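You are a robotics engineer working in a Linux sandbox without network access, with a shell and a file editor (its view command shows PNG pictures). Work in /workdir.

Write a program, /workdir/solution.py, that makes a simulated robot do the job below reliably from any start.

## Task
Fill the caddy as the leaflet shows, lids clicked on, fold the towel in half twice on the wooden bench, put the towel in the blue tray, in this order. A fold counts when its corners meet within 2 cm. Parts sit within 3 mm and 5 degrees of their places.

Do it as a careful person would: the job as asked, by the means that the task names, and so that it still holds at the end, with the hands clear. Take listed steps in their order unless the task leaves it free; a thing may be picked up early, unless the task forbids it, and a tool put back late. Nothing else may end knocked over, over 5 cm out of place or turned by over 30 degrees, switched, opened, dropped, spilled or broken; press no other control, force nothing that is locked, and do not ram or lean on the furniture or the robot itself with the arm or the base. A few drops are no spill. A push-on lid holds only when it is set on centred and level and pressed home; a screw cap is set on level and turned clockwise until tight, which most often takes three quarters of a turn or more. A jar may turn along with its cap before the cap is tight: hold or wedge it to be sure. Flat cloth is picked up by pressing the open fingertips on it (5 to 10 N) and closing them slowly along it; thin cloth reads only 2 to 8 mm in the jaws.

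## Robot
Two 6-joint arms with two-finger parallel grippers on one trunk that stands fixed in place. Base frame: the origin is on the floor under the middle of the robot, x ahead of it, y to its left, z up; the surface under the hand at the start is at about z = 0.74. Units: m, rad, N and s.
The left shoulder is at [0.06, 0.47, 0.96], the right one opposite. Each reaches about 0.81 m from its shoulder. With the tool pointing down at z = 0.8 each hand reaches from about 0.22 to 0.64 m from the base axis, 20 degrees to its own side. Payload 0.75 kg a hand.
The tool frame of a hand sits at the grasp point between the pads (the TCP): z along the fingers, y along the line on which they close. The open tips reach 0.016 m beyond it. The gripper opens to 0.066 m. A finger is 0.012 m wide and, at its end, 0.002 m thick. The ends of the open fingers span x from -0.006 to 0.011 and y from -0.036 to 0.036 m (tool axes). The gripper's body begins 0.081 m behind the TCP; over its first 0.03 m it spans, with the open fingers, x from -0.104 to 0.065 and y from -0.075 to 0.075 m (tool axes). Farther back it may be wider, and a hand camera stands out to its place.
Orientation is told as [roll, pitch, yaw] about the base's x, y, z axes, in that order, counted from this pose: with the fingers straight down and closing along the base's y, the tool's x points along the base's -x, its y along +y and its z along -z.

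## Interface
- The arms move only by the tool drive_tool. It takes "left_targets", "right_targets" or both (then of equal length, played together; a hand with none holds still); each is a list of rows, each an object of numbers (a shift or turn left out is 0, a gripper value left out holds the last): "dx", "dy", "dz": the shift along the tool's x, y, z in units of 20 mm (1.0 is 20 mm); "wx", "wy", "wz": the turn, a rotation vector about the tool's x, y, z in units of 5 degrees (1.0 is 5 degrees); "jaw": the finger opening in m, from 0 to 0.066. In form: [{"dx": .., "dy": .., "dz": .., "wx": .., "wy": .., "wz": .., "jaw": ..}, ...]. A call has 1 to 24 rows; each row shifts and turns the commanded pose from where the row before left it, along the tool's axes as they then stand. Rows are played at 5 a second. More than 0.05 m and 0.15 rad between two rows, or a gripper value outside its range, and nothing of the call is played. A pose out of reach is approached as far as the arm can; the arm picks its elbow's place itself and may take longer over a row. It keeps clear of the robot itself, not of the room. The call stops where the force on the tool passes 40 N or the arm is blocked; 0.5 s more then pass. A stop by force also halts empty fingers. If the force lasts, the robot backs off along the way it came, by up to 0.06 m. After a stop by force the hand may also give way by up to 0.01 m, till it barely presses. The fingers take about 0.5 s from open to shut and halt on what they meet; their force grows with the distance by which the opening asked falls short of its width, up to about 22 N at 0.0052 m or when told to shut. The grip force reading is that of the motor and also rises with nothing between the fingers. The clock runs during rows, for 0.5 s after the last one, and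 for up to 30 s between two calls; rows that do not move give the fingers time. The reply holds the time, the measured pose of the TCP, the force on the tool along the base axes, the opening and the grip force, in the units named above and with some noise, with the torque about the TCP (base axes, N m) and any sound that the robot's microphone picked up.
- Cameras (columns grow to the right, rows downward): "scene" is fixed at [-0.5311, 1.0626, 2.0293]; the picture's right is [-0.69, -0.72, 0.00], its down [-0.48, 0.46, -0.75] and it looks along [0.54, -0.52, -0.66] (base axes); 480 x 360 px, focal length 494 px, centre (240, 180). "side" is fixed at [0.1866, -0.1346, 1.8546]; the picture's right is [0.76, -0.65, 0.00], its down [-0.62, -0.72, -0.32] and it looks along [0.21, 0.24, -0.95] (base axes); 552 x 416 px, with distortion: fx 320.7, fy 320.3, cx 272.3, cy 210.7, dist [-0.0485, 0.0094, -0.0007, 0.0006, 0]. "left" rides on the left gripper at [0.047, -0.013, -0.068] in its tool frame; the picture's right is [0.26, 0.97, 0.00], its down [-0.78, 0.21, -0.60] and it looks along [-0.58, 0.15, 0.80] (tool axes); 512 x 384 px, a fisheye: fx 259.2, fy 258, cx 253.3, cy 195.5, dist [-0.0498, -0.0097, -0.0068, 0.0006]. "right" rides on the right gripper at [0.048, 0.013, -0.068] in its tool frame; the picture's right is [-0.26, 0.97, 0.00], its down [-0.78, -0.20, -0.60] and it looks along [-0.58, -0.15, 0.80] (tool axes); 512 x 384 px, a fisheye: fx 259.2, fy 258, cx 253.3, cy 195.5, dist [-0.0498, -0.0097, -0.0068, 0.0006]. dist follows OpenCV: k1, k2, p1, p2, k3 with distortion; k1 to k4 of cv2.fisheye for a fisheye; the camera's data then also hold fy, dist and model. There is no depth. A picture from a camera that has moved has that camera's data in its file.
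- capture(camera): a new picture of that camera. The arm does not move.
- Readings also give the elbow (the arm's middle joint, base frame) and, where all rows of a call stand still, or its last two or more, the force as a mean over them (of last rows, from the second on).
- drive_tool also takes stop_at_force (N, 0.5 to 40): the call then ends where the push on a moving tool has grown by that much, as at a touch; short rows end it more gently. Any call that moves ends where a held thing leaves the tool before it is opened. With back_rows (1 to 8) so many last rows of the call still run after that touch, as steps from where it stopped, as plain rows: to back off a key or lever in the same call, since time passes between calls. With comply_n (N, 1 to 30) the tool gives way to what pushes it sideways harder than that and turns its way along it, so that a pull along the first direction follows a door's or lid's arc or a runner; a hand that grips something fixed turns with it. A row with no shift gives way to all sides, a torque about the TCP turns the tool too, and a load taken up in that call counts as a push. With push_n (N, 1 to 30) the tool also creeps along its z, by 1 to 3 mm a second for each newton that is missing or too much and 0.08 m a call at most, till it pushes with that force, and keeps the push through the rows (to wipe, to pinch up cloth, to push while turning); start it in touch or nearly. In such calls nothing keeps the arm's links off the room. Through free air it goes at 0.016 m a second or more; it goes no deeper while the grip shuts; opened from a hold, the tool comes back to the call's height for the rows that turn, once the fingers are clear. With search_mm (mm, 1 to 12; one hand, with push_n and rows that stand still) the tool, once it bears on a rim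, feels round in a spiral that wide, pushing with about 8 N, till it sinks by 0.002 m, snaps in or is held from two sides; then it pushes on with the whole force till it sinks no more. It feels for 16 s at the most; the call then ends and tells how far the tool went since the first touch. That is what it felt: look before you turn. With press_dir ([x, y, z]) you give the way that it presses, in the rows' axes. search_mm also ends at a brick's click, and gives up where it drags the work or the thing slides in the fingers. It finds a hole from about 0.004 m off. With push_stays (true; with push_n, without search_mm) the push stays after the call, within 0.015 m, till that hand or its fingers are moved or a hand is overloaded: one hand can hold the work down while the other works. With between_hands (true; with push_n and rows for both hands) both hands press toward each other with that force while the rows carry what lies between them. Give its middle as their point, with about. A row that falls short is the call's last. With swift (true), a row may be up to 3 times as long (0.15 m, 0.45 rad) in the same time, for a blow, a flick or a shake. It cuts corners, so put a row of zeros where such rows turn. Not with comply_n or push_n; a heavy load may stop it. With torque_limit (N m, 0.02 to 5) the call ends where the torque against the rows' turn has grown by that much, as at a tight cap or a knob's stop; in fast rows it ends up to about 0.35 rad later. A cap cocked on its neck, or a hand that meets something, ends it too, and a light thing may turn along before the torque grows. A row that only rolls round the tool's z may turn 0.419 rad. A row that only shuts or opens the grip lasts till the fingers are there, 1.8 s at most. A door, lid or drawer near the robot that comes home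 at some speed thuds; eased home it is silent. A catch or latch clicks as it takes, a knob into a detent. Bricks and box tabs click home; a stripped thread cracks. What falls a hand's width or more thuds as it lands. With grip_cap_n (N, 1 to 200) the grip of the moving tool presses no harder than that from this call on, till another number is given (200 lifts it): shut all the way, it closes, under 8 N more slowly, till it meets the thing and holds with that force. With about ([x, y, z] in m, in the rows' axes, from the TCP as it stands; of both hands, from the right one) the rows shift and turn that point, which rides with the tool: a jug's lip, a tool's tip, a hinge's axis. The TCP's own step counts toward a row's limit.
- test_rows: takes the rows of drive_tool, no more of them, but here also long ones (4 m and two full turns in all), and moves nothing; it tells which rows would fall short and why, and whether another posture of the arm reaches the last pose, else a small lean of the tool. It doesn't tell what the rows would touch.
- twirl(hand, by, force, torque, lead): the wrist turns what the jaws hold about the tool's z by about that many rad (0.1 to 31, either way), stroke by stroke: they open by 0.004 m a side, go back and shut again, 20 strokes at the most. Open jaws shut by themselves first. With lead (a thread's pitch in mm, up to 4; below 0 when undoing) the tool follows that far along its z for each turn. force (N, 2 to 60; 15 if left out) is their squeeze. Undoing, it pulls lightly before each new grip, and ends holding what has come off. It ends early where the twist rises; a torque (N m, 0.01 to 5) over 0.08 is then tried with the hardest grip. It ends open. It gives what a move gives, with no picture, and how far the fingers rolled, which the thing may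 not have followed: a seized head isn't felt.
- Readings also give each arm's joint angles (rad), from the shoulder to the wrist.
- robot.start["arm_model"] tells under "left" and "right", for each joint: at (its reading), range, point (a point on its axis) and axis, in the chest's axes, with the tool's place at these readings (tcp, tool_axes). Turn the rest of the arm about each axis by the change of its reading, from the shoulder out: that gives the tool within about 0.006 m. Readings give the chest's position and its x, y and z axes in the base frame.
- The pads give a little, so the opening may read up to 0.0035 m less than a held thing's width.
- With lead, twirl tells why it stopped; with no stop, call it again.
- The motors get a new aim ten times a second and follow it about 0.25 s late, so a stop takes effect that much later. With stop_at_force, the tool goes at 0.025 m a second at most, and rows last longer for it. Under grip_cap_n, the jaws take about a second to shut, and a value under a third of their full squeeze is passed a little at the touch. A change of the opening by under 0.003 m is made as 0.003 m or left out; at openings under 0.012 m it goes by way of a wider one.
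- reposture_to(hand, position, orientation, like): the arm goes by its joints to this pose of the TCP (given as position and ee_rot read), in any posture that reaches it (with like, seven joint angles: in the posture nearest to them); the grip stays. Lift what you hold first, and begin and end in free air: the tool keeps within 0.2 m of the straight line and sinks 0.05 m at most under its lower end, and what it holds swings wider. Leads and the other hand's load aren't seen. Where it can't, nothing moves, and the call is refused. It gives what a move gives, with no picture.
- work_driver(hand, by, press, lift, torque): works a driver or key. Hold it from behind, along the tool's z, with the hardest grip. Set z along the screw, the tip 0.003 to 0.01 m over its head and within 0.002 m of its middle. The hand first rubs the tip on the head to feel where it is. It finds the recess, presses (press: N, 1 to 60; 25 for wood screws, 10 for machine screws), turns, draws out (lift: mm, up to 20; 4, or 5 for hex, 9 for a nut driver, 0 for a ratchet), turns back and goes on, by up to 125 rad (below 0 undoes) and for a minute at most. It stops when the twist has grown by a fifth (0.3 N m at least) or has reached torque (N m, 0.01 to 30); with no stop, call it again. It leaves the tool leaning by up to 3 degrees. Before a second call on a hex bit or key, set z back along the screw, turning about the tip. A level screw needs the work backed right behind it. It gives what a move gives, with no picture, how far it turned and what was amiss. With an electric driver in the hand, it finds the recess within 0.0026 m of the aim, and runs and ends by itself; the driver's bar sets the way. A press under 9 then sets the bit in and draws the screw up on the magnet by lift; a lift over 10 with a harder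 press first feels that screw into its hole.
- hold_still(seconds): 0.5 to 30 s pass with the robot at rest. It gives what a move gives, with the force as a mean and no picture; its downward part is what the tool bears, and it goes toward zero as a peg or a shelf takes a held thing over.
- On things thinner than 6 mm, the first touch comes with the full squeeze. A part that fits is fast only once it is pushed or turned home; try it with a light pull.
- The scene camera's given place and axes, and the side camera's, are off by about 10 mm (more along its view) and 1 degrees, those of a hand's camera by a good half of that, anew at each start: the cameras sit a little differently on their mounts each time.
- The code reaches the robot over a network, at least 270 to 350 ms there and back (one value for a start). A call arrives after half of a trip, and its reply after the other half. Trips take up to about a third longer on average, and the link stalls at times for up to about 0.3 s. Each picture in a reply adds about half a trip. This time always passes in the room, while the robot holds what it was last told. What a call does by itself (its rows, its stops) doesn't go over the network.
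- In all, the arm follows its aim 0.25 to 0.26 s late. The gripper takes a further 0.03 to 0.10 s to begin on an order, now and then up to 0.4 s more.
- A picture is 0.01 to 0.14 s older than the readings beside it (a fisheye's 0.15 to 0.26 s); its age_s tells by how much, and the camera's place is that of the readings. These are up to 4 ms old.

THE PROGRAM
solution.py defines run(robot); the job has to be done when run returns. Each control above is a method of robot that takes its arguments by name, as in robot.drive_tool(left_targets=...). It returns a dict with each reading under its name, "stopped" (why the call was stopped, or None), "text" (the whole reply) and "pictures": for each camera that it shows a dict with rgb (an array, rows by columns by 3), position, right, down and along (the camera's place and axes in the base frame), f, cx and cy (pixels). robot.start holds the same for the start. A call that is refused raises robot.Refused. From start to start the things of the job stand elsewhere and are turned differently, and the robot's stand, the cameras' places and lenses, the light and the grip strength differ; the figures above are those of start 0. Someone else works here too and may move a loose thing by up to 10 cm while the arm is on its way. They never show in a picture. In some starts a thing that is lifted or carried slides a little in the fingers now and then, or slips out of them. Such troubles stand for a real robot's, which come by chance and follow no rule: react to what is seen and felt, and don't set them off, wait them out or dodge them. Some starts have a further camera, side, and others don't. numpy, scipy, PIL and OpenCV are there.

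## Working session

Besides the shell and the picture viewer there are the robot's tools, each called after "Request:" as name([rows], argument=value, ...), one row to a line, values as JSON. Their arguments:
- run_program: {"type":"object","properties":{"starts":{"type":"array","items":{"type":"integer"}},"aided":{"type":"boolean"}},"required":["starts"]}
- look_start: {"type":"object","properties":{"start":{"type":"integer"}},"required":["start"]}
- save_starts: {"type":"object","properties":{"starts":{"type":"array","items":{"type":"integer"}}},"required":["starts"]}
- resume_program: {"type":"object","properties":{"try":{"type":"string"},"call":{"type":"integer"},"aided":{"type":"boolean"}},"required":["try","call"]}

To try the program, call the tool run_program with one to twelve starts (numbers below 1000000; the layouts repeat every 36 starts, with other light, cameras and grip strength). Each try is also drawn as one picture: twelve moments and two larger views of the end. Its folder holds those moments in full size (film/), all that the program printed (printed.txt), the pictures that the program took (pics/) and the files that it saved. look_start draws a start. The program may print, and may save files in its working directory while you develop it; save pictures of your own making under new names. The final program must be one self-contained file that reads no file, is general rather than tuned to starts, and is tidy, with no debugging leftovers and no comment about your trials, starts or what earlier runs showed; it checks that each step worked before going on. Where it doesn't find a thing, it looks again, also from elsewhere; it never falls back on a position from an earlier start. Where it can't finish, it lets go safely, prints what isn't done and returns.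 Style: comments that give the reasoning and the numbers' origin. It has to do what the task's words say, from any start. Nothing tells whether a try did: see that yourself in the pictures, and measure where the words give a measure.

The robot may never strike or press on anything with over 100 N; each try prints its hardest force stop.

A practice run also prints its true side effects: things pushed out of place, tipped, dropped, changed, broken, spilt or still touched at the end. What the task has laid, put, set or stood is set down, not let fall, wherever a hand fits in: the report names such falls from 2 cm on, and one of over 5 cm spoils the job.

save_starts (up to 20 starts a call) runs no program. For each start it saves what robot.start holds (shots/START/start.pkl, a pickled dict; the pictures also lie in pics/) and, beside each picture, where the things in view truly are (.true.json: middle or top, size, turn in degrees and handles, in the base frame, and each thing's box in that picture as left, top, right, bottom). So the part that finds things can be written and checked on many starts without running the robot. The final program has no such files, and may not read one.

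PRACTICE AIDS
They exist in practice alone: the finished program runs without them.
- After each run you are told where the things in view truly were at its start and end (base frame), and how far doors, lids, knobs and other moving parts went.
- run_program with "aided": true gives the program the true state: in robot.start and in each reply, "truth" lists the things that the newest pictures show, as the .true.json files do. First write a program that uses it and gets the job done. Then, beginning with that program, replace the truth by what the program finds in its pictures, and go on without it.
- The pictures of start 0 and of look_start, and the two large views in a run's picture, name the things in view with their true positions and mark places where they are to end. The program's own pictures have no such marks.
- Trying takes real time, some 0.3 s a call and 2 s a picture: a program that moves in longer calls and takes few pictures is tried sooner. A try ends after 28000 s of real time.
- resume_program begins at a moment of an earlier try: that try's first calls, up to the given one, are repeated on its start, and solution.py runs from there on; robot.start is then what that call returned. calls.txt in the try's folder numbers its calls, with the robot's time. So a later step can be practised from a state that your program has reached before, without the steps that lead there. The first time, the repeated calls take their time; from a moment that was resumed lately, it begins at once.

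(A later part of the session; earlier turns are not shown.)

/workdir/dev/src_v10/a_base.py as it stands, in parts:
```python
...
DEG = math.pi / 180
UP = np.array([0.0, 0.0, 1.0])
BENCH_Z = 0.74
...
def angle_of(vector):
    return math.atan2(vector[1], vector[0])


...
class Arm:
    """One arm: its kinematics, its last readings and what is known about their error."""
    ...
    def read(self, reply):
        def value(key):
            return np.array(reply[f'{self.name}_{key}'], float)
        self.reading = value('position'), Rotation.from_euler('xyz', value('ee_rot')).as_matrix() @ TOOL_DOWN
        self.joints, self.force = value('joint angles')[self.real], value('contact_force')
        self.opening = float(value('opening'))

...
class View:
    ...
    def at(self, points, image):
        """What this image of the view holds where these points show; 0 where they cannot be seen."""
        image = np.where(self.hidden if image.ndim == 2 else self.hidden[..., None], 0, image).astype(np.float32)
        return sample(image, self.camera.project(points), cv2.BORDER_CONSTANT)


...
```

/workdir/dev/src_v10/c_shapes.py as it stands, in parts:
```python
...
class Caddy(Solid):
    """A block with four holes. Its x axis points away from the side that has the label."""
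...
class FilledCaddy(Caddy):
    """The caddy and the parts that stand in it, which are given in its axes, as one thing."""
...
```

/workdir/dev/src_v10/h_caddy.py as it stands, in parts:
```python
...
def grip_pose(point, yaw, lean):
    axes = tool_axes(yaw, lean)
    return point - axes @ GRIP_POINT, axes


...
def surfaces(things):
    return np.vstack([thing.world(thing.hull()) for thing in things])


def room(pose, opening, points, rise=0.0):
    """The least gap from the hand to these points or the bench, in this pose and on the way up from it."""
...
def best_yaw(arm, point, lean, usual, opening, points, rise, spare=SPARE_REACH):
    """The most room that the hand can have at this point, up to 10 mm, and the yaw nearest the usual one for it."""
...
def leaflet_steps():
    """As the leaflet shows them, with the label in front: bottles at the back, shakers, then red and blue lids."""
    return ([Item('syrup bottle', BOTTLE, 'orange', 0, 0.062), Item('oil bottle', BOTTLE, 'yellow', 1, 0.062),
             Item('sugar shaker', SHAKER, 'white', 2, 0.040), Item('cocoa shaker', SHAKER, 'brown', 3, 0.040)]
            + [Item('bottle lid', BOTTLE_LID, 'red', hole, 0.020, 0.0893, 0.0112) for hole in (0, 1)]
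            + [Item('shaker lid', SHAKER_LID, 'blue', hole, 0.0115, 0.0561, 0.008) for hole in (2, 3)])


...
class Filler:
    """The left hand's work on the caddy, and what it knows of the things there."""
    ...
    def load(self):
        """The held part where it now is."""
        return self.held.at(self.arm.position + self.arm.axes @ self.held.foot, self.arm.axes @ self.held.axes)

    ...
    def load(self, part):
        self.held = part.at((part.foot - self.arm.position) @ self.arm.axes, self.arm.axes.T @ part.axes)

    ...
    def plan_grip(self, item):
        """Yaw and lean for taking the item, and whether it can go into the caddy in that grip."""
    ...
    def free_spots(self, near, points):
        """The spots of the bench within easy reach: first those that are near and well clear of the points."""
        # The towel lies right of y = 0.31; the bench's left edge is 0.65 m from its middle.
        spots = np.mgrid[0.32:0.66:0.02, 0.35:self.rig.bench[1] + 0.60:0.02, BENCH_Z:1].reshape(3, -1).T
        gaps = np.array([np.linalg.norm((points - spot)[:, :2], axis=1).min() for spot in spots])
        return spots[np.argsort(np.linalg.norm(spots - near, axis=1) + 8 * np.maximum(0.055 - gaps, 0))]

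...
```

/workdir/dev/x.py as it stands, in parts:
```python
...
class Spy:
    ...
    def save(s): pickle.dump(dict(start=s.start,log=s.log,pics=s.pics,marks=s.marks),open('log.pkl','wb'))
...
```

Request:
run_program(starts=[346,347,348,349,350,351,352,353,354,355,356,357])

```text
start 346: the program ran to its end; ended at 586 s after 315 calls; force stops 0; side effects: none; picture: runs/100_start346/film.png
truly, at the start (base frame, m): topping caddy middle [0.393, 0.335, 0.755], turned -90.0 degrees; syrup bottle middle [0.577, 0.314, 0.799], turned 71.0 degrees; oil bottle middle [0.533, 0.416, 0.799], turned -102.0 degrees; sugar shaker middle [0.674, 0.29, 0.772], turned -31.0 degrees; cocoa shaker middle [0.591, 0.566, 0.772], turned 3.0 degrees; bottle lid middle [0.664, 0.439, 0.757], turned 148.0 degrees; bottle lid middle [0.5, 0.282, 0.757], turned -155.0 degrees; shaker lid middle [0.436, 0.478, 0.747], turned -43.0 degrees; shaker lid middle [0.329, 0.489, 0.747], turned 171.0 degrees; towel middle [0.547, 0.004, 0.741], its own corners [[0.371, -0.221, 0.741], [0.688, -0.238, 0.741], [0.717, 0.22, 0.741], [0.401, 0.24, 0.743]], 100% lying open; wooden bench top [0.61, 0.0, 0.74], turned -90.0 degrees; blue tray top [0.465, -0.365, 0.745], turned -90.0 degrees; blue tray middle [0.465, -0.365, 0.755], turned -90.0 degrees
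truly, at the end (base frame, m): topping caddy middle [0.393, 0.335, 0.755], turned -90.0 degrees; syrup bottle middle [0.424, 0.365, 0.807], turned 87.0 degrees; oil bottle middle [0.424, 0.303, 0.807], turned -67.0 degrees; sugar shaker middle [0.362, 0.365, 0.78], turned -15.0 degrees; cocoa shaker middle [0.362, 0.304, 0.78], turned 20.0 degrees; bottle lid middle [0.424, 0.303, 0.854], turned 170.0 degrees; bottle lid middle [0.424, 0.365, 0.854], turned -92.0 degrees; shaker lid middle [0.362, 0.365, 0.811], turned -45.0 degrees; shaker lid middle [0.362, 0.304, 0.811], turned -154.0 degrees; towel middle [0.468, -0.395, 0.754], its own corners [[0.509, -0.282, 0.753], [0.509, -0.279, 0.752], [0.507, -0.286, 0.748], [0.503, -0.291, 0.746]], 20% lying open; wooden bench top [0.61, 0.0, 0.74], turned -90.0 degrees; blue tray top [0.465, -0.365, 0.745], turned -90.0 degrees; blue tray middle [0.465, -0.365, 0.755], turned -90.0 degrees
Done: the caddy is filled and the folded towel lies in the tray.

start 347: the program ran to its end; ended at 552 s after 308 calls; force stops 0; side effects: none; picture: runs/100_start347/film.png
truly, at the start (base frame, m): topping caddy middle [0.337, 0.391, 0.755], turned -115.0 degrees; syrup bottle middle [0.501, 0.315, 0.799], turned 178.0 degrees; oil bottle middle [0.544, 0.429, 0.799], turned 169.0 degrees; sugar shaker middle [0.476, 0.516, 0.772], turned -165.0 degrees; cocoa shaker middle [0.68, 0.481, 0.772], turned 81.0 degrees; bottle lid middle [0.615, 0.453, 0.757], turned 131.0 degrees; bottle lid middle [0.361, 0.568, 0.757], turned 73.0 degrees; shaker lid middle [0.422, 0.59, 0.747], turned -1.0 degrees; shaker lid middle [0.645, 0.374, 0.747], turned -52.0 degrees; towel middle [0.477, 0.062,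 0.741], its own corners [[0.305, -0.166, 0.741], [0.622, -0.179, 0.741], [0.642, 0.281, 0.741], [0.327, 0.295, 0.743]], 100% lying open; wooden bench top [0.56, 0.05, 0.74], turned -90.0 degrees; blue tray top [0.415, -0.315, 0.745], turned -90.0 degrees; blue tray middle [0.415, -0.315, 0.755], turned -90.0 degrees
truly, at the end (base frame, m): topping caddy middle [0.336, 0.391, 0.755], turned -115.0 degrees; syrup bottle middle [0.376, 0.406, 0.807], turned 173.0 degrees; oil bottle middle [0.35, 0.351, 0.807], turned 178.0 degrees; sugar shaker middle [0.32, 0.432, 0.78], turned 164.0 degrees; cocoa shaker middle [0.294, 0.376, 0.78], turned 85.0 degrees; bottle lid middle [0.35, 0.351, 0.854], turned 109.0 degrees; bottle lid middle [0.376, 0.406, 0.854], turned 41.0 degrees; shaker lid middle [0.32, 0.432, 0.811], turned -44.0 degrees; shaker lid middle [0.294, 0.376, 0.811], turned -68.0 degrees; towel middle [0.413, -0.349, 0.754], its own corners [[0.449, -0.232, 0.759], [0.446, -0.235, 0.756], [0.45, -0.239, 0.748], [0.455, -0.24, 0.746]], 21% lying open; wooden bench top [0.56, 0.05, 0.74], turned -90.0 degrees; blue tray top [0.415, -0.315, 0.745], turned -90.0 degrees; blue tray middle [0.415, -0.315, 0.755], turned -90.0 degrees
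Done: the caddy is filled and the folded towel lies in the tray.

start 348: the program ran to its end; ended at 539 s after 310 calls; force stops 0; side effects: none; picture: runs/100_start348/film.png
truly, at the start (base frame, m): topping caddy middle [0.322, 0.382, 0.755], turned -76.0 degrees; syrup bottle middle [0.412, 0.57, 0.799], turned -17.0 degrees; oil bottle middle [0.551, 0.331, 0.799], turned -62.0 degrees; sugar shaker middle [0.69, 0.475, 0.772], turned -8.0 degrees; cocoa shaker middle [0.598, 0.421, 0.772], turned 142.0 degrees; bottle lid middle [0.703, 0.409, 0.757], turned 116.0 degrees; bottle lid middle [0.53, 0.427, 0.757], turned 87.0 degrees; shaker lid middle [0.622, 0.587, 0.747], turned 4.0 degrees; shaker lid middle [0.678, 0.307, 0.747], turned 139.0 degrees; towel middle [0.452, 0.054, 0.741], its own corners [[0.286, -0.179, 0.741], [0.604, -0.183, 0.741], [0.611, 0.279, 0.741], [0.294, 0.282, 0.743]], 100% lying open; wooden bench top [0.56, 0.05, 0.74], turned -90.0 degrees; blue tray top [0.415, -0.315, 0.745], turned -90.0 degrees; blue tray middle [0.415, -0.315, 0.755], turned -90.0 degrees
truly, at the end (base frame, m): topping caddy middle [0.322, 0.382, 0.755], turned -76.0 degrees; syrup bottle middle [0.344, 0.42, 0.807], turned -20.0 degrees; oil bottle middle [0.359, 0.36, 0.807], turned -3.0 degrees; sugar shaker middle [0.283, 0.406, 0.78], turned 5.0 degrees; cocoa shaker middle [0.299, 0.345, 0.78], turned -168.0 degrees; bottle lid middle [0.344, 0.42, 0.854], turned 136.0 degrees; bottle lid middle [0.359, 0.36, 0.854], turned 106.0 degrees; shaker lid middle [0.283, 0.406, 0.811], turned 6.0 degrees; shaker lid middle [0.299, 0.345, 0.811], turned 169.0 degrees; towel middle [0.392, -0.349, 0.754], its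 own corners [[0.407, -0.228, 0.75], [0.408, -0.23, 0.748], [0.402, -0.225, 0.748], [0.407, -0.228, 0.746]], 22% lying open; wooden bench top [0.56, 0.05, 0.74], turned -90.0 degrees; blue tray top [0.415, -0.315, 0.745], turned -90.0 degrees; blue tray middle [0.415, -0.315, 0.755], turned -90.0 degrees
Done: the caddy is filled and the folded towel lies in the tray.

start 349: the program ran to its end; ended at 593 s after 329 calls; force stops 0; side effects: none; picture: runs/100_start349/film.png
truly, at the start (base frame, m): topping caddy middle [0.358, 0.368, 0.755], turned -86.0 degrees; syrup bottle middle [0.743, 0.449, 0.799], turned -123.0 degrees; oil bottle middle [0.589, 0.397, 0.799], turned -176.0 degrees; sugar shaker middle [0.635, 0.474, 0.772], turned 48.0 degrees; cocoa shaker middle [0.34, 0.549, 0.772], turned 158.0 degrees; bottle lid middle [0.564, 0.576, 0.757], turned -1.0 degrees; bottle lid middle [0.473, 0.363, 0.757], turned -87.0 degrees; shaker lid middle [0.493, 0.545, 0.747], turned -47.0 degrees; shaker lid middle [0.667, 0.552, 0.747], turned 90.0 degrees; towel middle [0.474, 0.071, 0.741], its own corners [[0.303, -0.157, 0.741], [0.619, -0.17, 0.741], [0.64, 0.291, 0.741], [0.325, 0.298, 0.754]], 100% lying open; wooden bench top [0.56, 0.05, 0.74], turned -90.0 degrees; blue tray top [0.415, -0.315, 0.745], turned -90.0 degrees; blue tray middle [0.415, -0.315, 0.755], turned -90.0 degrees
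truly, at the end (base frame, m): topping caddy middle [0.358, 0.367, 0.755], turned -86.0 degrees; syrup bottle middle [0.388, 0.4, 0.807], turned -76.0 degrees; oil bottle middle [0.391, 0.338, 0.807], turned -134.0 degrees; sugar shaker middle [0.324, 0.394, 0.78], turned 53.0 degrees; cocoa shaker middle [0.329, 0.333, 0.78], turned 179.0 degrees; bottle lid middle [0.391, 0.338, 0.854], turned -9.0 degrees; bottle lid middle [0.388, 0.4, 0.854], turned -45.0 degrees; shaker lid middle [0.324, 0.394, 0.811], turned -53.0 degrees; shaker lid middle [0.329, 0.333, 0.811], turned 86.0 degrees; towel middle [0.411, -0.35, 0.754], its own corners [[0.439, -0.228, 0.751], [0.444, -0.23, 0.751], [0.439, -0.234, 0.748], [0.443, -0.238, 0.746]], 21% lying open; wooden bench top [0.56, 0.05, 0.74], turned -90.0 degrees; blue tray top [0.415, -0.315, 0.745], turned -90.0 degrees; blue tray middle [0.415, -0.315, 0.755], turned -90.0 degrees
Done: the caddy is filled and the folded towel lies in the tray.

start 350: the program ran to its end; ended at 566 s after 299 calls; force stops 0; side effects: none; picture: runs/100_start350/film.png
truly, at the start (base frame, m): topping caddy middle [0.359, 0.385, 0.755], turned -91.0 degrees; syrup bottle middle [0.441, 0.527, 0.799], turned -64.0 degrees; oil bottle middle [0.483, 0.385, 0.799], turned 30.0 degrees; sugar shaker middle [0.732, 0.539, 0.772], turned -57.0 degrees; cocoa shaker middle [0.722, 0.312, 0.772], turned -133.0 degrees; bottle lid middle [0.444, 0.627, 0.757], turned 66.0 degrees; bottle lid middle [0.506, 0.32, 0.757], turned -22.0 degrees; shaker lid middle [0.359, 0.54, 0.747], turned -98.0 degrees; shaker lid middle [0.604, 0.439, 0.747], turned -49.0 degrees; towel middle [0.452, 0.054, 0.741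], its own corners [[0.286, -0.179, 0.741], [0.604, -0.183, 0.741], [0.611, 0.279, 0.741], [0.294, 0.282, 0.743]], 100% lying open; wooden bench top [0.56, 0.05, 0.74], turned -90.0 degrees; blue tray top [0.415, -0.315, 0.745], turned -90.0 degrees; blue tray middle [0.415, -0.315, 0.755], turned -90.0 degrees; topping set leaflet middle [0.766, 0.013, 0.873], turned -84.0 degrees
truly, at the end (base frame, m): topping caddy middle [0.359, 0.385, 0.755], turned -91.0 degrees; syrup bottle middle [0.39, 0.416, 0.807], turned -75.0 degrees; oil bottle middle [0.388, 0.353, 0.807], turned 70.0 degrees; sugar shaker middle [0.328, 0.416, 0.78], turned -14.0 degrees; cocoa shaker middle [0.326, 0.355, 0.78], turned -81.0 degrees; bottle lid middle [0.388, 0.353, 0.854], turned 43.0 degrees; bottle lid middle [0.39, 0.416, 0.854], turned -5.0 degrees; shaker lid middle [0.328, 0.416, 0.811], turned -81.0 degrees; shaker lid middle [0.326, 0.355, 0.811], turned -47.0 degrees; towel middle [0.41, -0.348, 0.755], its own corners [[0.446, -0.228, 0.752], [0.444, -0.227, 0.75], [0.448, -0.234, 0.748], [0.451, -0.238, 0.746]], 21% lying open; wooden bench top [0.56, 0.05, 0.74], turned -90.0 degrees; blue tray top [0.415, -0.315, 0.745], turned -90.0 degrees; blue tray middle [0.415, -0.315, 0.755], turned -90.0 degrees
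Done: the caddy is filled and the folded towel lies in the tray.

start 351: the program ran to its end; ended at 577 s after 362 calls; force stops 0; side effects: none; picture: runs/100_start351/film.png
truly, at the start (base frame, m): topping caddy middle [0.274, 0.355, 0.755], turned -92.0 degrees; syrup bottle middle [0.676, 0.338, 0.799], turned -69.0 degrees; oil bottle middle [0.294, 0.467, 0.799], turned -145.0 degrees; sugar shaker middle [0.663, 0.256, 0.772], turned -96.0 degrees; cocoa shaker middle [0.612, 0.525, 0.772], turned 117.0 degrees; bottle lid middle [0.546, 0.45, 0.757], turned 2.0 degrees; bottle lid middle [0.733, 0.297, 0.757], turned -2.0 degrees; shaker lid middle [0.398, 0.367, 0.747], turned -124.0 degrees; shaker lid middle [0.56, 0.326, 0.747], turned -148.0 degrees; towel middle [0.455, 0.017, 0.741], its own corners [[0.285, -0.212, 0.741], [0.601, -0.223, 0.741], [0.617, 0.237, 0.747], [0.302, 0.248, 0.743]], 100% lying open; wooden bench top [0.51, 0.0, 0.74], turned -90.0 degrees; blue tray top [0.365, -0.365, 0.745], turned -90.0 degrees; topping set leaflet middle [0.709, -0.003, 0.873], turned -90.0 degrees; blue tray middle [0.365, -0.365, 0.755], turned -90.0 degrees
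truly, at the end (base frame, m): topping caddy middle [0.273, 0.355, 0.755], turned -92.0 degrees; syrup bottle middle [0.305, 0.386, 0.807], turned -58.0 degrees; oil bottle middle [0.303, 0.325, 0.807], turned -116.0 degrees; sugar shaker middle [0.243, 0.388, 0.78], turned -78.0 degrees; cocoa shaker middle [0.242, 0.326, 0.78], turned 139.0 degrees; bottle lid middle [0.305, 0.386, 0.854], turned 4.0 degrees; bottle lid middle [0.303, 0.325, 0.854], turned 12.0 degrees; shaker lid middle [0.242, 0.326, 0.811], turned -68.0 degrees; shaker lid middle [0.243, 0.388, 0.811], turned -133.0 degrees; towel middle [0.365, -0.392, 0.754], its own corners [[0.406, -0.274, 0.75], [0.412, -0.327, 0.752], [0.404, -0.277, 0.748], [0.408, -0.281, 0.746]], 22% lying open; wooden bench top [0.51, 0.0, 0.74], turned -90.0 degrees; blue tray top [0.365, -0.365, 0.745], turned -90.0 degrees; blue tray middle [0.365, -0.365, 0.755], turned -90.0 degrees
Done: the caddy is filled and the folded towel lies in the tray.

start 352: the program ran to its end; ended at 361 s after 205 calls; force stops 0; side effects: sugar lid is still touched; picture: runs/100_start352/film.png
truly, at the start (base frame, m): topping caddy middle [0.358, 0.353, 0.755], turned -87.0 degrees; syrup bottle middle [0.467, 0.575, 0.799], turned 156.0 degrees; oil bottle middle [0.572, 0.386, 0.799], turned -76.0 degrees; sugar shaker middle [0.606, 0.456, 0.772], turned -174.0 degrees; cocoa shaker middle [0.64, 0.339, 0.772], turned -35.0 degrees; bottle lid middle [0.622, 0.272, 0.757], turned -58.0 degrees; bottle lid middle [0.477, 0.36, 0.757], turned -65.0 degrees; shaker lid middle [0.778, 0.401, 0.747], turned 96.0 degrees; shaker lid middle [0.518, 0.478, 0.747], turned 2.0 degrees; towel middle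 [0.463, 0.008, 0.741], its own corners [[0.314, -0.236, 0.741], [0.631, -0.217, 0.741], [0.606, 0.243, 0.741], [0.289, 0.224, 0.743]], 100% lying open; wooden bench top [0.61, 0.0, 0.74], turned -90.0 degrees; blue tray top [0.465, -0.365, 0.745], turned -90.0 degrees
truly, at the end (base frame, m): topping caddy middle [0.358, 0.354, 0.755], turned -87.0 degrees; syrup bottle middle [0.387, 0.387, 0.807], turned 145.0 degrees; oil bottle middle [0.391, 0.325, 0.807], turned -33.0 degrees; sugar shaker middle [0.326, 0.383, 0.78], turned -170.0 degrees; cocoa shaker middle [0.329, 0.321, 0.78], turned 11.0 degrees; bottle lid middle [0.387, 0.387, 0.854], turned -36.0 degrees; bottle lid middle [0.391, 0.325, 0.854], turned -46.0 degrees; shaker lid middle [0.779, 0.4, 0.771], turned 95.0 degrees; shaker lid middle [0.326, 0.383, 0.811], turned 3.0 degrees; towel middle [0.463, 0.008, 0.741], its own corners [[0.314, -0.236, 0.741], [0.631, -0.217, 0.741], [0.606, 0.243, 0.741], [0.289, 0.224, 0.743]], 100% lying open; wooden bench top [0.61, 0.0, 0.74], turned -90.0 degrees; blue tray top [0.465, -0.365, 0.745], turned -90.0 degrees; blue tray middle [0.465, -0.365, 0.755], turned -90.0 degrees; topping set leaflet middle [0.806, 0.0, 0.873], turned -81.0 degrees
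Stopped, as there is no room to put the shaker lid down. Not done: filling the caddy, the first fold, the second fold, putting the towel in the tray.
The hands could not be cleared: there is no room to put the shaker lid down.

start 353: the program ran to its end; ended at 567 s after 318 calls; force stops 0; side effects: none; picture: runs/100_start353/film.png
truly, at the start (base frame, m): topping caddy middle [0.384, 0.378, 0.755], turned -91.0 degrees; syrup bottle middle [0.748, 0.291, 0.799], turned -55.0 degrees; oil bottle middle [0.543, 0.476, 0.799], turned 102.0 degrees; sugar shaker middle [0.536, 0.375, 0.772], turned 158.0 degrees; cocoa shaker middle [0.495, 0.287, 0.772], turned -67.0 degrees; bottle lid middle [0.601, 0.413, 0.757], turned 83.0 degrees; bottle lid middle [0.63, 0.324, 0.757], turned -117.0 degrees; shaker lid middle [0.429, 0.537, 0.747], turned 168.0 degrees; shaker lid middle [0.702, 0.366, 0.747], turned -146.0 degrees; towel middle [0.531, -0.008, 0.741], its own corners [[0.368, -0.243, 0.741], [0.685, -0.243, 0.741], [0.688, 0.218, 0.741], [0.371, 0.219, 0.743]], 100% lying open; wooden bench top [0.61, 0.0, 0.74], turned -90.0 degrees; blue tray top [0.465, -0.365, 0.745], turned -90.0 degrees; blue tray middle [0.465, -0.365, 0.755], turned -90.0 degrees
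truly, at the end (base frame, m): topping caddy middle [0.384, 0.378, 0.755], turned -91.0 degrees; syrup bottle middle [0.414, 0.409, 0.807], turned -106.0 degrees; oil bottle middle [0.414, 0.347, 0.807], turned 131.0 degrees; sugar shaker middle [0.353, 0.409, 0.78], turned 168.0 degrees; cocoa shaker middle [0.352, 0.347, 0.78], turned -34.0 degrees; bottle lid middle [0.414, 0.347, 0.854], turned 75.0 degrees; bottle lid middle [0.414, 0.409, 0.854], turned -104.0 degrees; shaker lid middle [0.353, 0.409, 0.811], turned 157.0 degrees; shaker lid middle [0.352, 0.347, 0.811], turned -137.0 degrees; towel middle [0.448, -0.402, 0.755], its own corners [[0.467, -0.29, 0.755], [0.469, -0.288, 0.754], [0.469, -0.283, 0.748], [0.474, -0.284, 0.746]], 21% lying open; wooden bench top [0.61, 0.0, 0.74], turned -90.0 degrees; blue tray top [0.465, -0.365, 0.745], turned -90.0 degrees; blue tray middle [0.465, -0.365, 0.755], turned -90.0 degrees
Done: the caddy is filled and the folded towel lies in the tray.

start 354: the program ran to its end; ended at 579 s after 304 calls; force stops 0; side effects: none; picture: runs/100_start354/film.png
truly, at the start (base frame, m): topping caddy middle [0.368, 0.389, 0.755], turned -124.0 degrees; syrup bottle middle [0.573, 0.321, 0.799], turned 126.0 degrees; oil bottle middle [0.389, 0.575, 0.799], turned 29.0 degrees; sugar shaker middle [0.623, 0.617, 0.772], turned 21.0 degrees; cocoa shaker middle [0.744, 0.36, 0.772], turned -74.0 degrees; bottle lid middle [0.617, 0.438, 0.757], turned -2.0 degrees; bottle lid middle [0.524, 0.43, 0.757], turned 34.0 degrees; shaker lid middle [0.682, 0.288, 0.747], turned -2.0 degrees; shaker lid middle [0.705, 0.45, 0.747], turned -22.0 degrees; towel middle [0.432, 0.06, 0.741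], its own corners [[0.271, -0.176, 0.741], [0.588, -0.174, 0.741], [0.587, 0.287, 0.741], [0.27, 0.286, 0.743]], 100% lying open; wooden bench top [0.56, 0.05, 0.74], turned -90.0 degrees; blue tray top [0.415, -0.315, 0.745], turned -90.0 degrees; blue tray middle [0.415, -0.315, 0.755], turned -90.0 degrees; topping set leaflet middle [0.776, -0.01, 0.873], turned -94.0 degrees
truly, at the end (base frame, m): topping caddy middle [0.368, 0.389, 0.755], turned -124.0 degrees; syrup bottle middle [0.41, 0.397, 0.807], turned 108.0 degrees; oil bottle middle [0.375, 0.347, 0.807], turned 7.0 degrees; sugar shaker middle [0.36, 0.433, 0.78], turned -27.0 degrees; cocoa shaker middle [0.325, 0.381, 0.78], turned -19.0 degrees; bottle lid middle [0.41, 0.397, 0.854], turned -20.0 degrees; bottle lid middle [0.375, 0.347, 0.854], turned 42.0 degrees; shaker lid middle [0.325, 0.381, 0.811], turned -21.0 degrees; shaker lid middle [0.36, 0.433, 0.811], turned -51.0 degrees; towel middle [0.411, -0.351, 0.754], its own corners [[0.443, -0.236, 0.749], [0.449, -0.24, 0.75], [0.449, -0.243, 0.748], [0.455, -0.248, 0.746]], 20% lying open; wooden bench top [0.56, 0.05, 0.74], turned -90.0 degrees; blue tray top [0.415, -0.315, 0.745], turned -90.0 degrees; blue tray middle [0.415, -0.315, 0.755], turned -90.0 degrees
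Done: the caddy is filled and the folded towel lies in the tray.

start 355: the program ran to its end; ended at 593 s after 413 calls; force stops 0; side effects: none; picture: runs/100_start355/film.png
truly, at the start (base frame, m): topping caddy middle [0.263, 0.376, 0.755], turned -95.0 degrees; syrup bottle middle [0.584, 0.521, 0.799], turned 75.0 degrees; oil bottle middle [0.377, 0.464, 0.799], turned 179.0 degrees; sugar shaker middle [0.473, 0.466, 0.772], turned 30.0 degrees; cocoa shaker middle [0.564, 0.316, 0.772], turned -162.0 degrees; bottle lid middle [0.586, 0.448, 0.757], turned -111.0 degrees; bottle lid middle [0.298, 0.492, 0.757], turned -167.0 degrees; shaker lid middle [0.439, 0.352, 0.747], turned 37.0 degrees; shaker lid middle [0.449, 0.566, 0.747], turned -106.0 degrees; towel middle [0.389, 0.047, 0.741], its own corners [[0.224, -0.187, 0.741], [0.542, -0.189, 0.741], [0.547, 0.272, 0.741], [0.23, 0.275, 0.743]], 100% lying open; wooden bench top [0.51, 0.05, 0.74], turned -90.0 degrees; blue tray top [0.365, -0.315, 0.745], turned -90.0 degrees; blue tray middle [0.365, -0.315, 0.755], turned -90.0 degrees
truly, at the end (base frame, m): topping caddy middle [0.264, 0.376, 0.755], turned -95.0 degrees; syrup bottle middle [0.298, 0.404, 0.807], turned 64.0 degrees; oil bottle middle [0.292, 0.344, 0.807], turned -154.0 degrees; sugar shaker middle [0.235, 0.411, 0.78], turned 46.0 degrees; cocoa shaker middle [0.231, 0.349, 0.78], turned -151.0 degrees; bottle lid middle [0.298, 0.404, 0.854], turned -111.0 degrees; bottle lid middle [0.292, 0.344, 0.854], turned -128.0 degrees; shaker lid middle [0.235, 0.411, 0.811], turned 69.0 degrees; shaker lid middle [0.231, 0.349, 0.811], turned -131.0 degrees; towel middle [0.345, -0.347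, 0.754], its own corners [[0.376, -0.236, 0.751], [0.368, -0.226, 0.75], [0.372, -0.222, 0.749], [0.379, -0.225, 0.746]], 23% lying open; wooden bench top [0.51, 0.05, 0.74], turned -90.0 degrees; blue tray top [0.365, -0.315, 0.745], turned -90.0 degrees; blue tray middle [0.365, -0.315, 0.755], turned -90.0 degrees; topping set leaflet middle [0.723, 0.117, 0.873], turned -90.0 degrees
Done: the caddy is filled and the folded towel lies in the tray.

start 356: the program ran to its end; ended at 631 s after 376 calls; force stops 0; side effects: none; picture: runs/100_start356/film.png
truly, at the start (base frame, m): topping caddy middle [0.311, 0.373, 0.755], turned -95.0 degrees; syrup bottle middle [0.447, 0.565, 0.799], turned -163.0 degrees; oil bottle middle [0.513, 0.332, 0.799], turned 123.0 degrees; sugar shaker middle [0.476, 0.464, 0.772], turned -64.0 degrees; cocoa shaker middle [0.673, 0.308, 0.772], turned -139.0 degrees; bottle lid middle [0.584, 0.611, 0.757], turned 112.0 degrees; bottle lid middle [0.36, 0.524, 0.757], turned -80.0 degrees; shaker lid middle [0.594, 0.398, 0.747], turned -36.0 degrees; shaker lid middle [0.42, 0.377, 0.747], turned 96.0 degrees; towel middle [0.452, 0.054, 0.741], its own corners [[0.286, -0.179, 0.741], [0.604, -0.183, 0.741], [0.611, 0.279, 0.741], [0.294, 0.282, 0.743]], 100% lying open; wooden bench top [0.56, 0.05, 0.74], turned -90.0 degrees; blue tray top [0.415, -0.315, 0.745], turned -90.0 degrees; blue tray middle [0.415, -0.315, 0.755], turned -90.0 degrees
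truly, at the end (base frame, m): topping caddy middle [0.311, 0.372, 0.755], turned -95.0 degrees; syrup bottle middle [0.343, 0.401, 0.807], turned 179.0 degrees; oil bottle middle [0.338, 0.339, 0.807], turned 166.0 degrees; sugar shaker middle [0.282, 0.405, 0.78], turned -68.0 degrees; cocoa shaker middle [0.278, 0.343, 0.78], turned -107.0 degrees; bottle lid middle [0.343, 0.401, 0.854], turned 95.0 degrees; bottle lid middle [0.338, 0.339, 0.854], turned -95.0 degrees; shaker lid middle [0.282, 0.405, 0.811], turned -33.0 degrees; shaker lid middle [0.278, 0.343, 0.811], turned -133.0 degrees; towel middle [0.414, -0.349, 0.755], its own corners [[0.451, -0.23, 0.751], [0.458, -0.237, 0.752], [0.452, -0.24, 0.748], [0.458, -0.245, 0.746]], 21% lying open; wooden bench top [0.56, 0.05, 0.74], turned -90.0 degrees; blue tray top [0.415, -0.315, 0.745], turned -90.0 degrees; blue tray middle [0.415, -0.315, 0.755], turned -90.0 degrees
Done: the caddy is filled and the folded towel lies in the tray.

start 357: the program ran to its end; ended at 554 s after 309 calls; force stops 0; side effects: none; picture: runs/100_start357/film.png
truly, at the start (base frame, m): topping caddy middle [0.328, 0.375, 0.755], turned -96.0 degrees; syrup bottle middle [0.746, 0.447, 0.799], turned 85.0 degrees; oil bottle middle [0.448, 0.441, 0.799], turned -83.0 degrees; sugar shaker middle [0.362, 0.579, 0.772], turned -167.0 degrees; cocoa shaker middle [0.586, 0.347, 0.772], turned 28.0 degrees; bottle lid middle [0.609, 0.415, 0.757], turned -77.0 degrees; bottle lid middle [0.523, 0.576, 0.757], turned 178.0 degrees; shaker lid middle [0.46, 0.333, 0.747], turned -105.0 degrees; shaker lid middle [0.594, 0.483, 0.747], turned -65.0 degrees; towel middle [0.411, 0.057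, 0.741], its own corners [[0.239, -0.172, 0.741], [0.557, -0.184, 0.741], [0.576, 0.278, 0.741], [0.259, 0.289, 0.743]], 100% lying open; wooden bench top [0.56, 0.05, 0.74], turned -90.0 degrees; blue tray top [0.415, -0.315, 0.745], turned -90.0 degrees; blue tray middle [0.415, -0.315, 0.755], turned -90.0 degrees; topping set leaflet middle [0.769, 0.012, 0.873], turned -95.0 degrees
truly, at the end (base frame, m): topping caddy middle [0.327, 0.376, 0.755], turned -96.0 degrees; syrup bottle middle [0.361, 0.405, 0.807], turned 20.0 degrees; oil bottle middle [0.355, 0.343, 0.807], turned -55.0 degrees; sugar shaker middle [0.3, 0.411, 0.78], turned 167.0 degrees; cocoa shaker middle [0.293, 0.348, 0.78], turned 66.0 degrees; bottle lid middle [0.355, 0.343, 0.854], turned -77.0 degrees; bottle lid middle [0.361, 0.405, 0.854], turned 159.0 degrees; shaker lid middle [0.293, 0.348, 0.811], turned -18.0 degrees; shaker lid middle [0.3, 0.411, 0.811], turned -72.0 degrees; towel middle [0.403, -0.349, 0.755], its own corners [[0.428, -0.231, 0.752], [0.432, -0.23, 0.75], [0.432, -0.232, 0.748], [0.438, -0.235, 0.746]], 22% lying open; wooden bench top [0.56, 0.05, 0.74], turned -90.0 degrees; blue tray top [0.415, -0.315, 0.745], turned -90.0 degrees; blue tray middle [0.415, -0.315, 0.755], turned -90.0 degrees
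Done: the caddy is filled and the folded towel lies in the tray.
```

```bash
cd /workdir; grep -n "def put_down" -A32 dev/src_v9/h_caddy.py; tail -12 runs/100_start352/calls.txt | cut -c1-220; ls runs/100_start351 runs/100_start351/pics | tail -30; grep -n "" runs/100_start351/calls.txt | tail -75 | cut -c1-110
```

```text
358:    def put_down(self):
359-        """Stands the held part on the nearest free spot of the bench that is within easy reach."""
360-        arm, item, points = self.arm, self.item, surfaces(self.things())
361-        # The towel lies right of y = 0.31; the bench's left edge is 0.65 m from its middle.
362-        spots = np.mgrid[0.32:0.66:0.02, 0.35:self.rig.bench[1] + 0.60:0.02, BENCH_Z:1].reshape(3, -1).T
363-        gaps = np.array([np.linalg.norm((points - spot)[:, :2], axis=1).min() for spot in spots])
364-        # In the most leaned grips the hand is nowhere farther than a few millimetres from the bench itself.
365-        enough = min(0.006, room(grip_pose(UP * (BENCH_Z + item.grip), 0, self.lean), item.wide, points) - 0.001)
366-        for spot in spots[np.argsort(np.linalg.norm(spots - self.load.foot, axis=1) + 8 * np.maximum(0.055 - gaps, 0))]:
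367-            gap, yaw = best_yaw(arm, spot + UP * item.grip, self.lean, angle_of(spot - arm.shoulder), item.wide, points, 0.06)
368-            if gap > enough:
369-                break
370-        else:
371-            raise Trouble(f'there is no room to put the {item.part.name} down')
372-        self.travel(self.holding_over(spot + UP * 0.03, yaw))
373-        self.rig.robot.tag='park'  #D
374-        self.see_load(self.rig.look(arm))
375-        pose = self.holding_over(spot, yaw)
376-        self.sink(pose, (0.016, 0.010))
377-        for height in (0.004, 0.0, -0.004, -0.008):     # the bench's height is known to some 5 mm only
378-            if self.press(pose, height) > height + 0.0025:
379-                break
380-        self.loose[item] = item.part.at(at_height(self.load.foot, BENCH_Z))
381-        self.press(pose, (self.load.foot - spot)[2])
382-        self.release(gap)
383-
384-    # -------- setting it in
385-
386-    def sight(self, slack):
387-        """Where the held part's foot belongs. One picture shows both, so the camera's own error drops out."""
388-        item, view = self.item, self.rig.look(self.arm)
389-        self.see_load(view)
390-        others = [self.load, *self.loose.values()]
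194 340.8 s drive_tool
195 342.4 s drive_tool
196 343.9 s drive_tool
197 344.3 s capture
198 351.6 s drive_tool
199 352.0 s capture
200 354.1 s drive_tool
201 355.3 s drive_tool
202 356.6 s drive_tool
203 357.0 s capture
204 359.0 s drive_tool
205 360.7 s drive_tool
339_right.json
339_right.png
341_left.json
341_left.png
342_right.json
342_right.png
345_left.json
345_left.png
346_right.json
346_right.png
348_left.json
348_left.png
349_right.json
349_right.png
368_left.json
368_left.png
378_left.json
378_left.png
380_left.json
380_left.png
386_left.json
386_left.png
389_right.json
389_right.png
391_right.json
391_right.png
393_right.json
393_right.png
407_right.json
407_right.png
288:288 413.0 s drive_tool
289:289 414.3 s drive_tool
290:290 415.9 s drive_tool
291:291 417.4 s drive_tool
292:292 417.7 s capture
293:293 419.8 s drive_tool
294:294 424.3 s drive_tool
295:295 424.6 s capture
296:296 425.1 s capture
297:297 427.9 s drive_tool
298:298 428.2 s capture
299:299 428.8 s capture
300:300 432.4 s drive_tool
301:301 432.7 s capture
302:302 433.3 s capture
303:303 442.4 s drive_tool
304:304 445.2 s drive_tool
305:305 445.5 s capture
306:306 446.0 s capture
307:307 448.6 s drive_tool
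308:308 449.0 s capture
309:309 449.6 s capture
310:310 451.7 s drive_tool
311:311 453.0 s drive_tool
312:312 455.1 s drive_tool
313:313 456.1 s drive_tool
314:314 465.7 s drive_tool
315:315 467.6 s drive_tool
316:316 473.0 s drive_tool
317:317 475.9 s drive_tool
318:318 480.3 s drive_tool
319:319 486.2 s drive_tool
320:320 488.2 s drive_tool
321:321 492.4 s drive_tool
322:322 494.1 s drive_tool
323:323 495.9 s drive_tool
324:324 498.4 s drive_tool
325:325 500.6 s drive_tool
326:326 500.9 s capture
327:327 503.7 s drive_tool
328:328 506.4 s drive_tool
329:329 508.6 s drive_tool
330:330 510.9 s drive_tool
331:331 513.1 s drive_tool
332:332 515.4 s drive_tool
333:333 517.6 s drive_tool
334:334 520.0 s drive_tool
335:335 520.3 s capture
336:336 522.6 s drive_tool
337:337 522.9 s capture
338:338 525.4 s drive_tool
339:339 527.0 s drive_tool
340:340 529.1 s drive_tool
341:341 530.9 s drive_tool
342:342 531.2 s capture
343:343 533.8 s drive_tool
344:344 538.2 s drive_tool
345:345 538.5 s capture
346:346 541.9 s drive_tool
347:347 542.2 s capture
348:348 546.1 s drive_tool
349:349 546.4 s capture
350:350 548.1 s drive_tool
351:351 549.4 s drive_tool
352:352 551.5 s drive_tool
353:353 552.5 s drive_tool
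354:354 556.2 s drive_tool
355:355 558.0 s drive_tool
356:356 563.9 s drive_tool
357:357 567.4 s drive_tool
358:358 570.9 s drive_tool
359:359 572.5 s drive_tool
360:360 574.6 s drive_tool
361:361 576.8 s drive_tool
362:362 577.2 s capture
```

View /workdir/runs/100_start351/film.png

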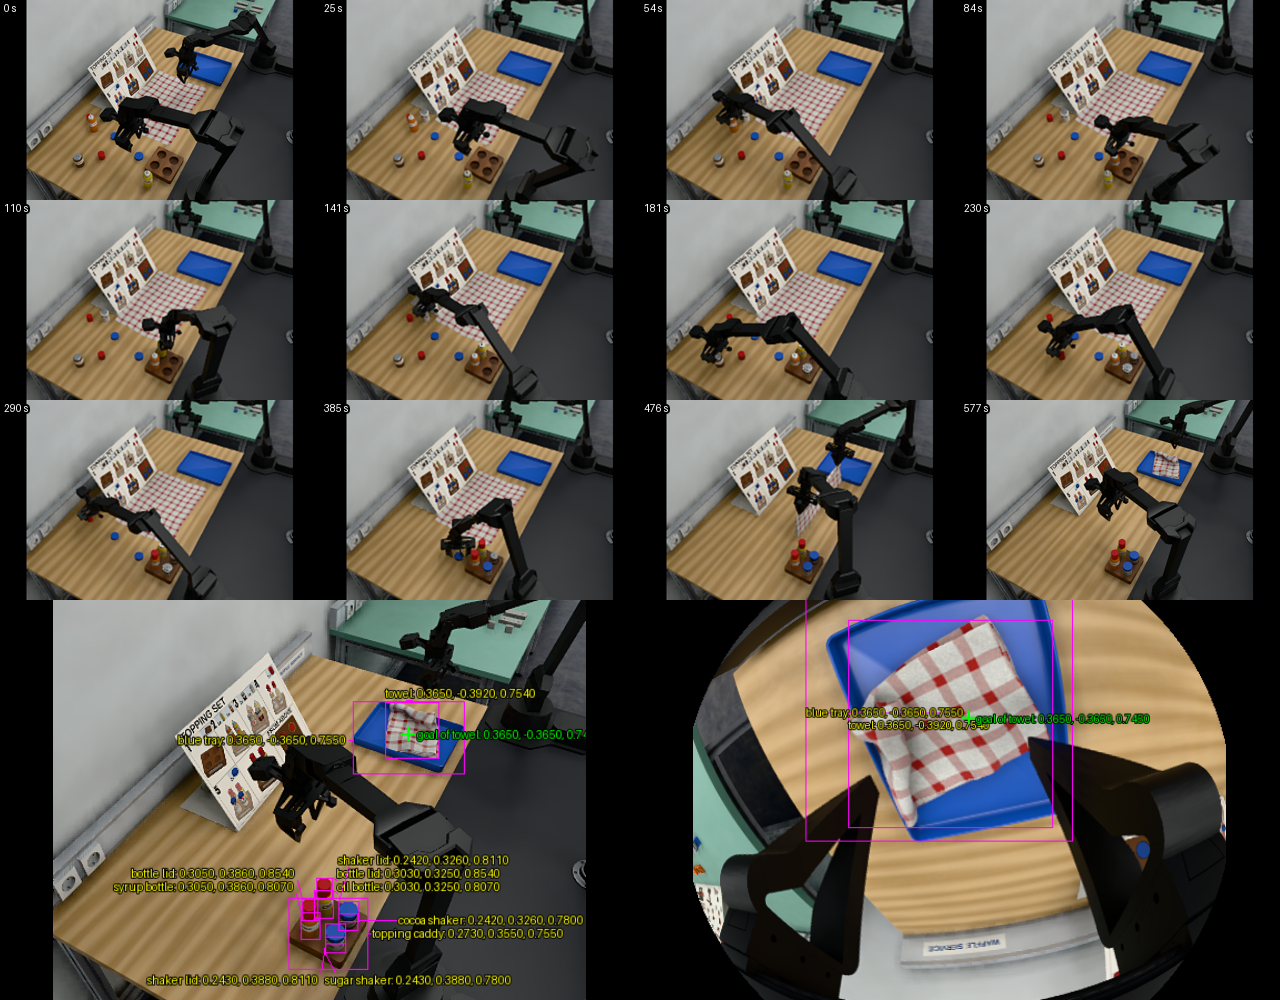

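```bash
cd /workdir; cat > dev/pd.py <<'E'
exec(open('/workdir/dev/x.py').read())
import time
L=pickle.load(open('/workdir/runs/099_start2152/log.pkl','rb'))
class R:
    start=L['start']
    def test_rows(s,**k): return dict(text='')
arm=Arm(R(),'left'); item=leaflet_steps()[6]
cad=FilledCaddy(Caddy(np.array([0.358,0.353,BENCH_Z])),[i.part.at(i.place) for i in leaflet_steps()[:7]]); points=surfaces([cad])
f=Filler.__new__(Filler); f.rig=type('x',(),dict(bench=np.array([0.61,0,0.74])))
spots=f.free_spots(np.array([0.779,0.4,0.76]),points)
for err in (0,4,-4):
  arm.wrist_error=np.array([0,err*DEG,0])
  for lean in (50,55,60,63):
    lean*=DEG; bench=room(grip_pose(UP*(BENCH_Z+item.grip),0,lean),item.wide,points); out=[]
    for new in (0,1):
        for k,spot in enumerate(spots[:12]):
            if new: gap,yaw=best_yaw(arm,spot+UP*(item.grip+0.02),lean,angle_of(spot-arm.shoulder),item.wide,points+UP*0.02,0.04); ok=gap>0.006
            else: gap,yaw=best_yaw(arm,spot+UP*item.grip,lean,angle_of(spot-arm.shoulder),item.wide,points,0.06); ok=gap>min(0.006,bench-0.001)
            if ok: out.append((k,spot[:2].round(2).tolist(),round(yaw/DEG),round(gap,4))); break
        else: out.append(None)
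    print(err,round(lean/DEG),round(bench,4),out,flush=True)
E
timeout 40 python dev/pd.py; python - <<'E'
from PIL import Image
d='/workdir/runs/100_start351/pics/'
im=[Image.open(d+n+'.png') for n in ('368_left','378_left','380_left','386_left','389_right','391_right')]
o=Image.new('RGB',(1536,768))
for i,x in enumerate(im): o.paste(x,(i%3*512,i//3*384))
o.save('/workdir/view/t351.png')
E
```

```text
0 50 0.0077 [(0, [0.64, 0.39], 52, np.float64(0.0065)), (0, [0.64, 0.39], -68, 0.0088)]
0 55 -0.0003 [None, (0, [0.64, 0.39], -78, 0.0086)]
0 60 -0.0082 [None, None]
0 63 -0.0129 [None, None]
4 50 0.0077 [(0, [0.64, 0.39], -78, np.float64(0.0063)), (0, [0.64, 0.39], -68, 0.0088)]
4 55 -0.0003 [None, (0, [0.64, 0.39], -78, 0.0086)]
4 60 -0.0082 [None, None]
4 63 -0.0129 [None, None]
-4 50 0.0077 [(0, [0.64, 0.39], 52, np.float64(0.0065)), (0, [0.64, 0.39], -68, 0.0088)]
-4 55 -0.0003 [None, (0, [0.64, 0.39], -78, 0.0086)]
-4 60 -0.0082 [None, None]
-4 63 -0.0129 [None, None]
```

View /workdir/view/t351.png

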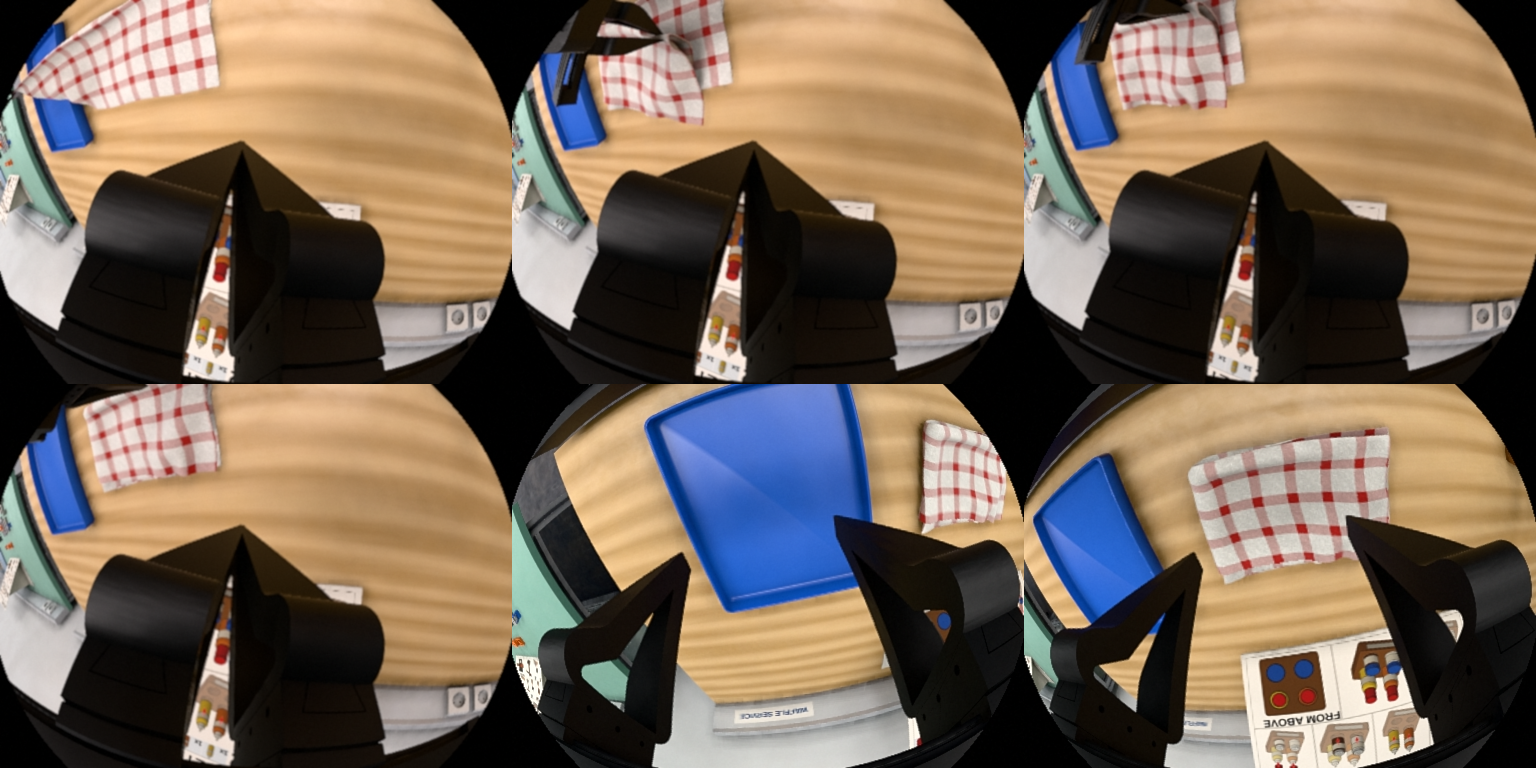

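```bash
cd /workdir; cat > dev/pd2.py <<'E'
exec(open('/workdir/dev/pd.py').read().split('for err in')[0])
for lean in (57,60,63):
    lean*=DEG; out=[]
    for x in (0.5,0.58,0.64,0.66,0.68,0.70,0.72,0.74):
        spot=np.array([x,0.47,BENCH_Z]); gap,yaw=best_yaw(arm,spot+UP*(item.grip+0.02),lean,angle_of(spot-arm.shoulder),item.wide,points+UP*0.02,0.04)
        out.append((x,yaw if yaw is None else round(yaw/DEG),round(float(gap),4)))
    print(round(lean/DEG),out,flush=True)
f.arm=arm; f.caddy=cad; f.leaflet=None; f.items=leaflet_steps(); item=f.items[7]
for x in (0.66,0.68,0.70,0.72,0.74,0.76,0.778,0.79):
    f.loose={item:item.part.at(np.array([x,0.401,BENCH_Z]))}
    try: y,l,d=f.plan_grip(item); print(x,round(y/DEG),round(l/DEG),d,flush=True)
    except Trouble as e: print(x,e)
E
timeout 40 python dev/pd2.py
```

```text
57 [(0.5, -80, 0.0084), (0.58, -80, 0.0084), (0.64, -70, 0.0086), (0.66, None, -1.0), (0.68, None, -1.0), (0.7, None, -1.0), (0.72, None, -1.0), (0.74, None, -1.0)]
60 [(0.5, -80, 0.0084), (0.58, -80, 0.0084), (0.64, None, -1.0), (0.66, None, -1.0), (0.68, None, -1.0), (0.7, None, -1.0), (0.72, None, -1.0), (0.74, None, -1.0)]
63 [(0.5, -80, 0.0055), (0.58, -80, 0.0055), (0.64, None, -1.0), (0.66, None, -1.0), (0.68, None, -1.0), (0.7, None, -1.0), (0.72, None, -1.0), (0.74, None, -1.0)]
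0.66 -7 15 True
0.68 -6 15 True
0.7 -6 20 True
0.72 -6 30 True
0.74 -6 35 True
0.76 -6 45 False
0.778 -5 45 False
0.79 the shaker lid is out of reach
```

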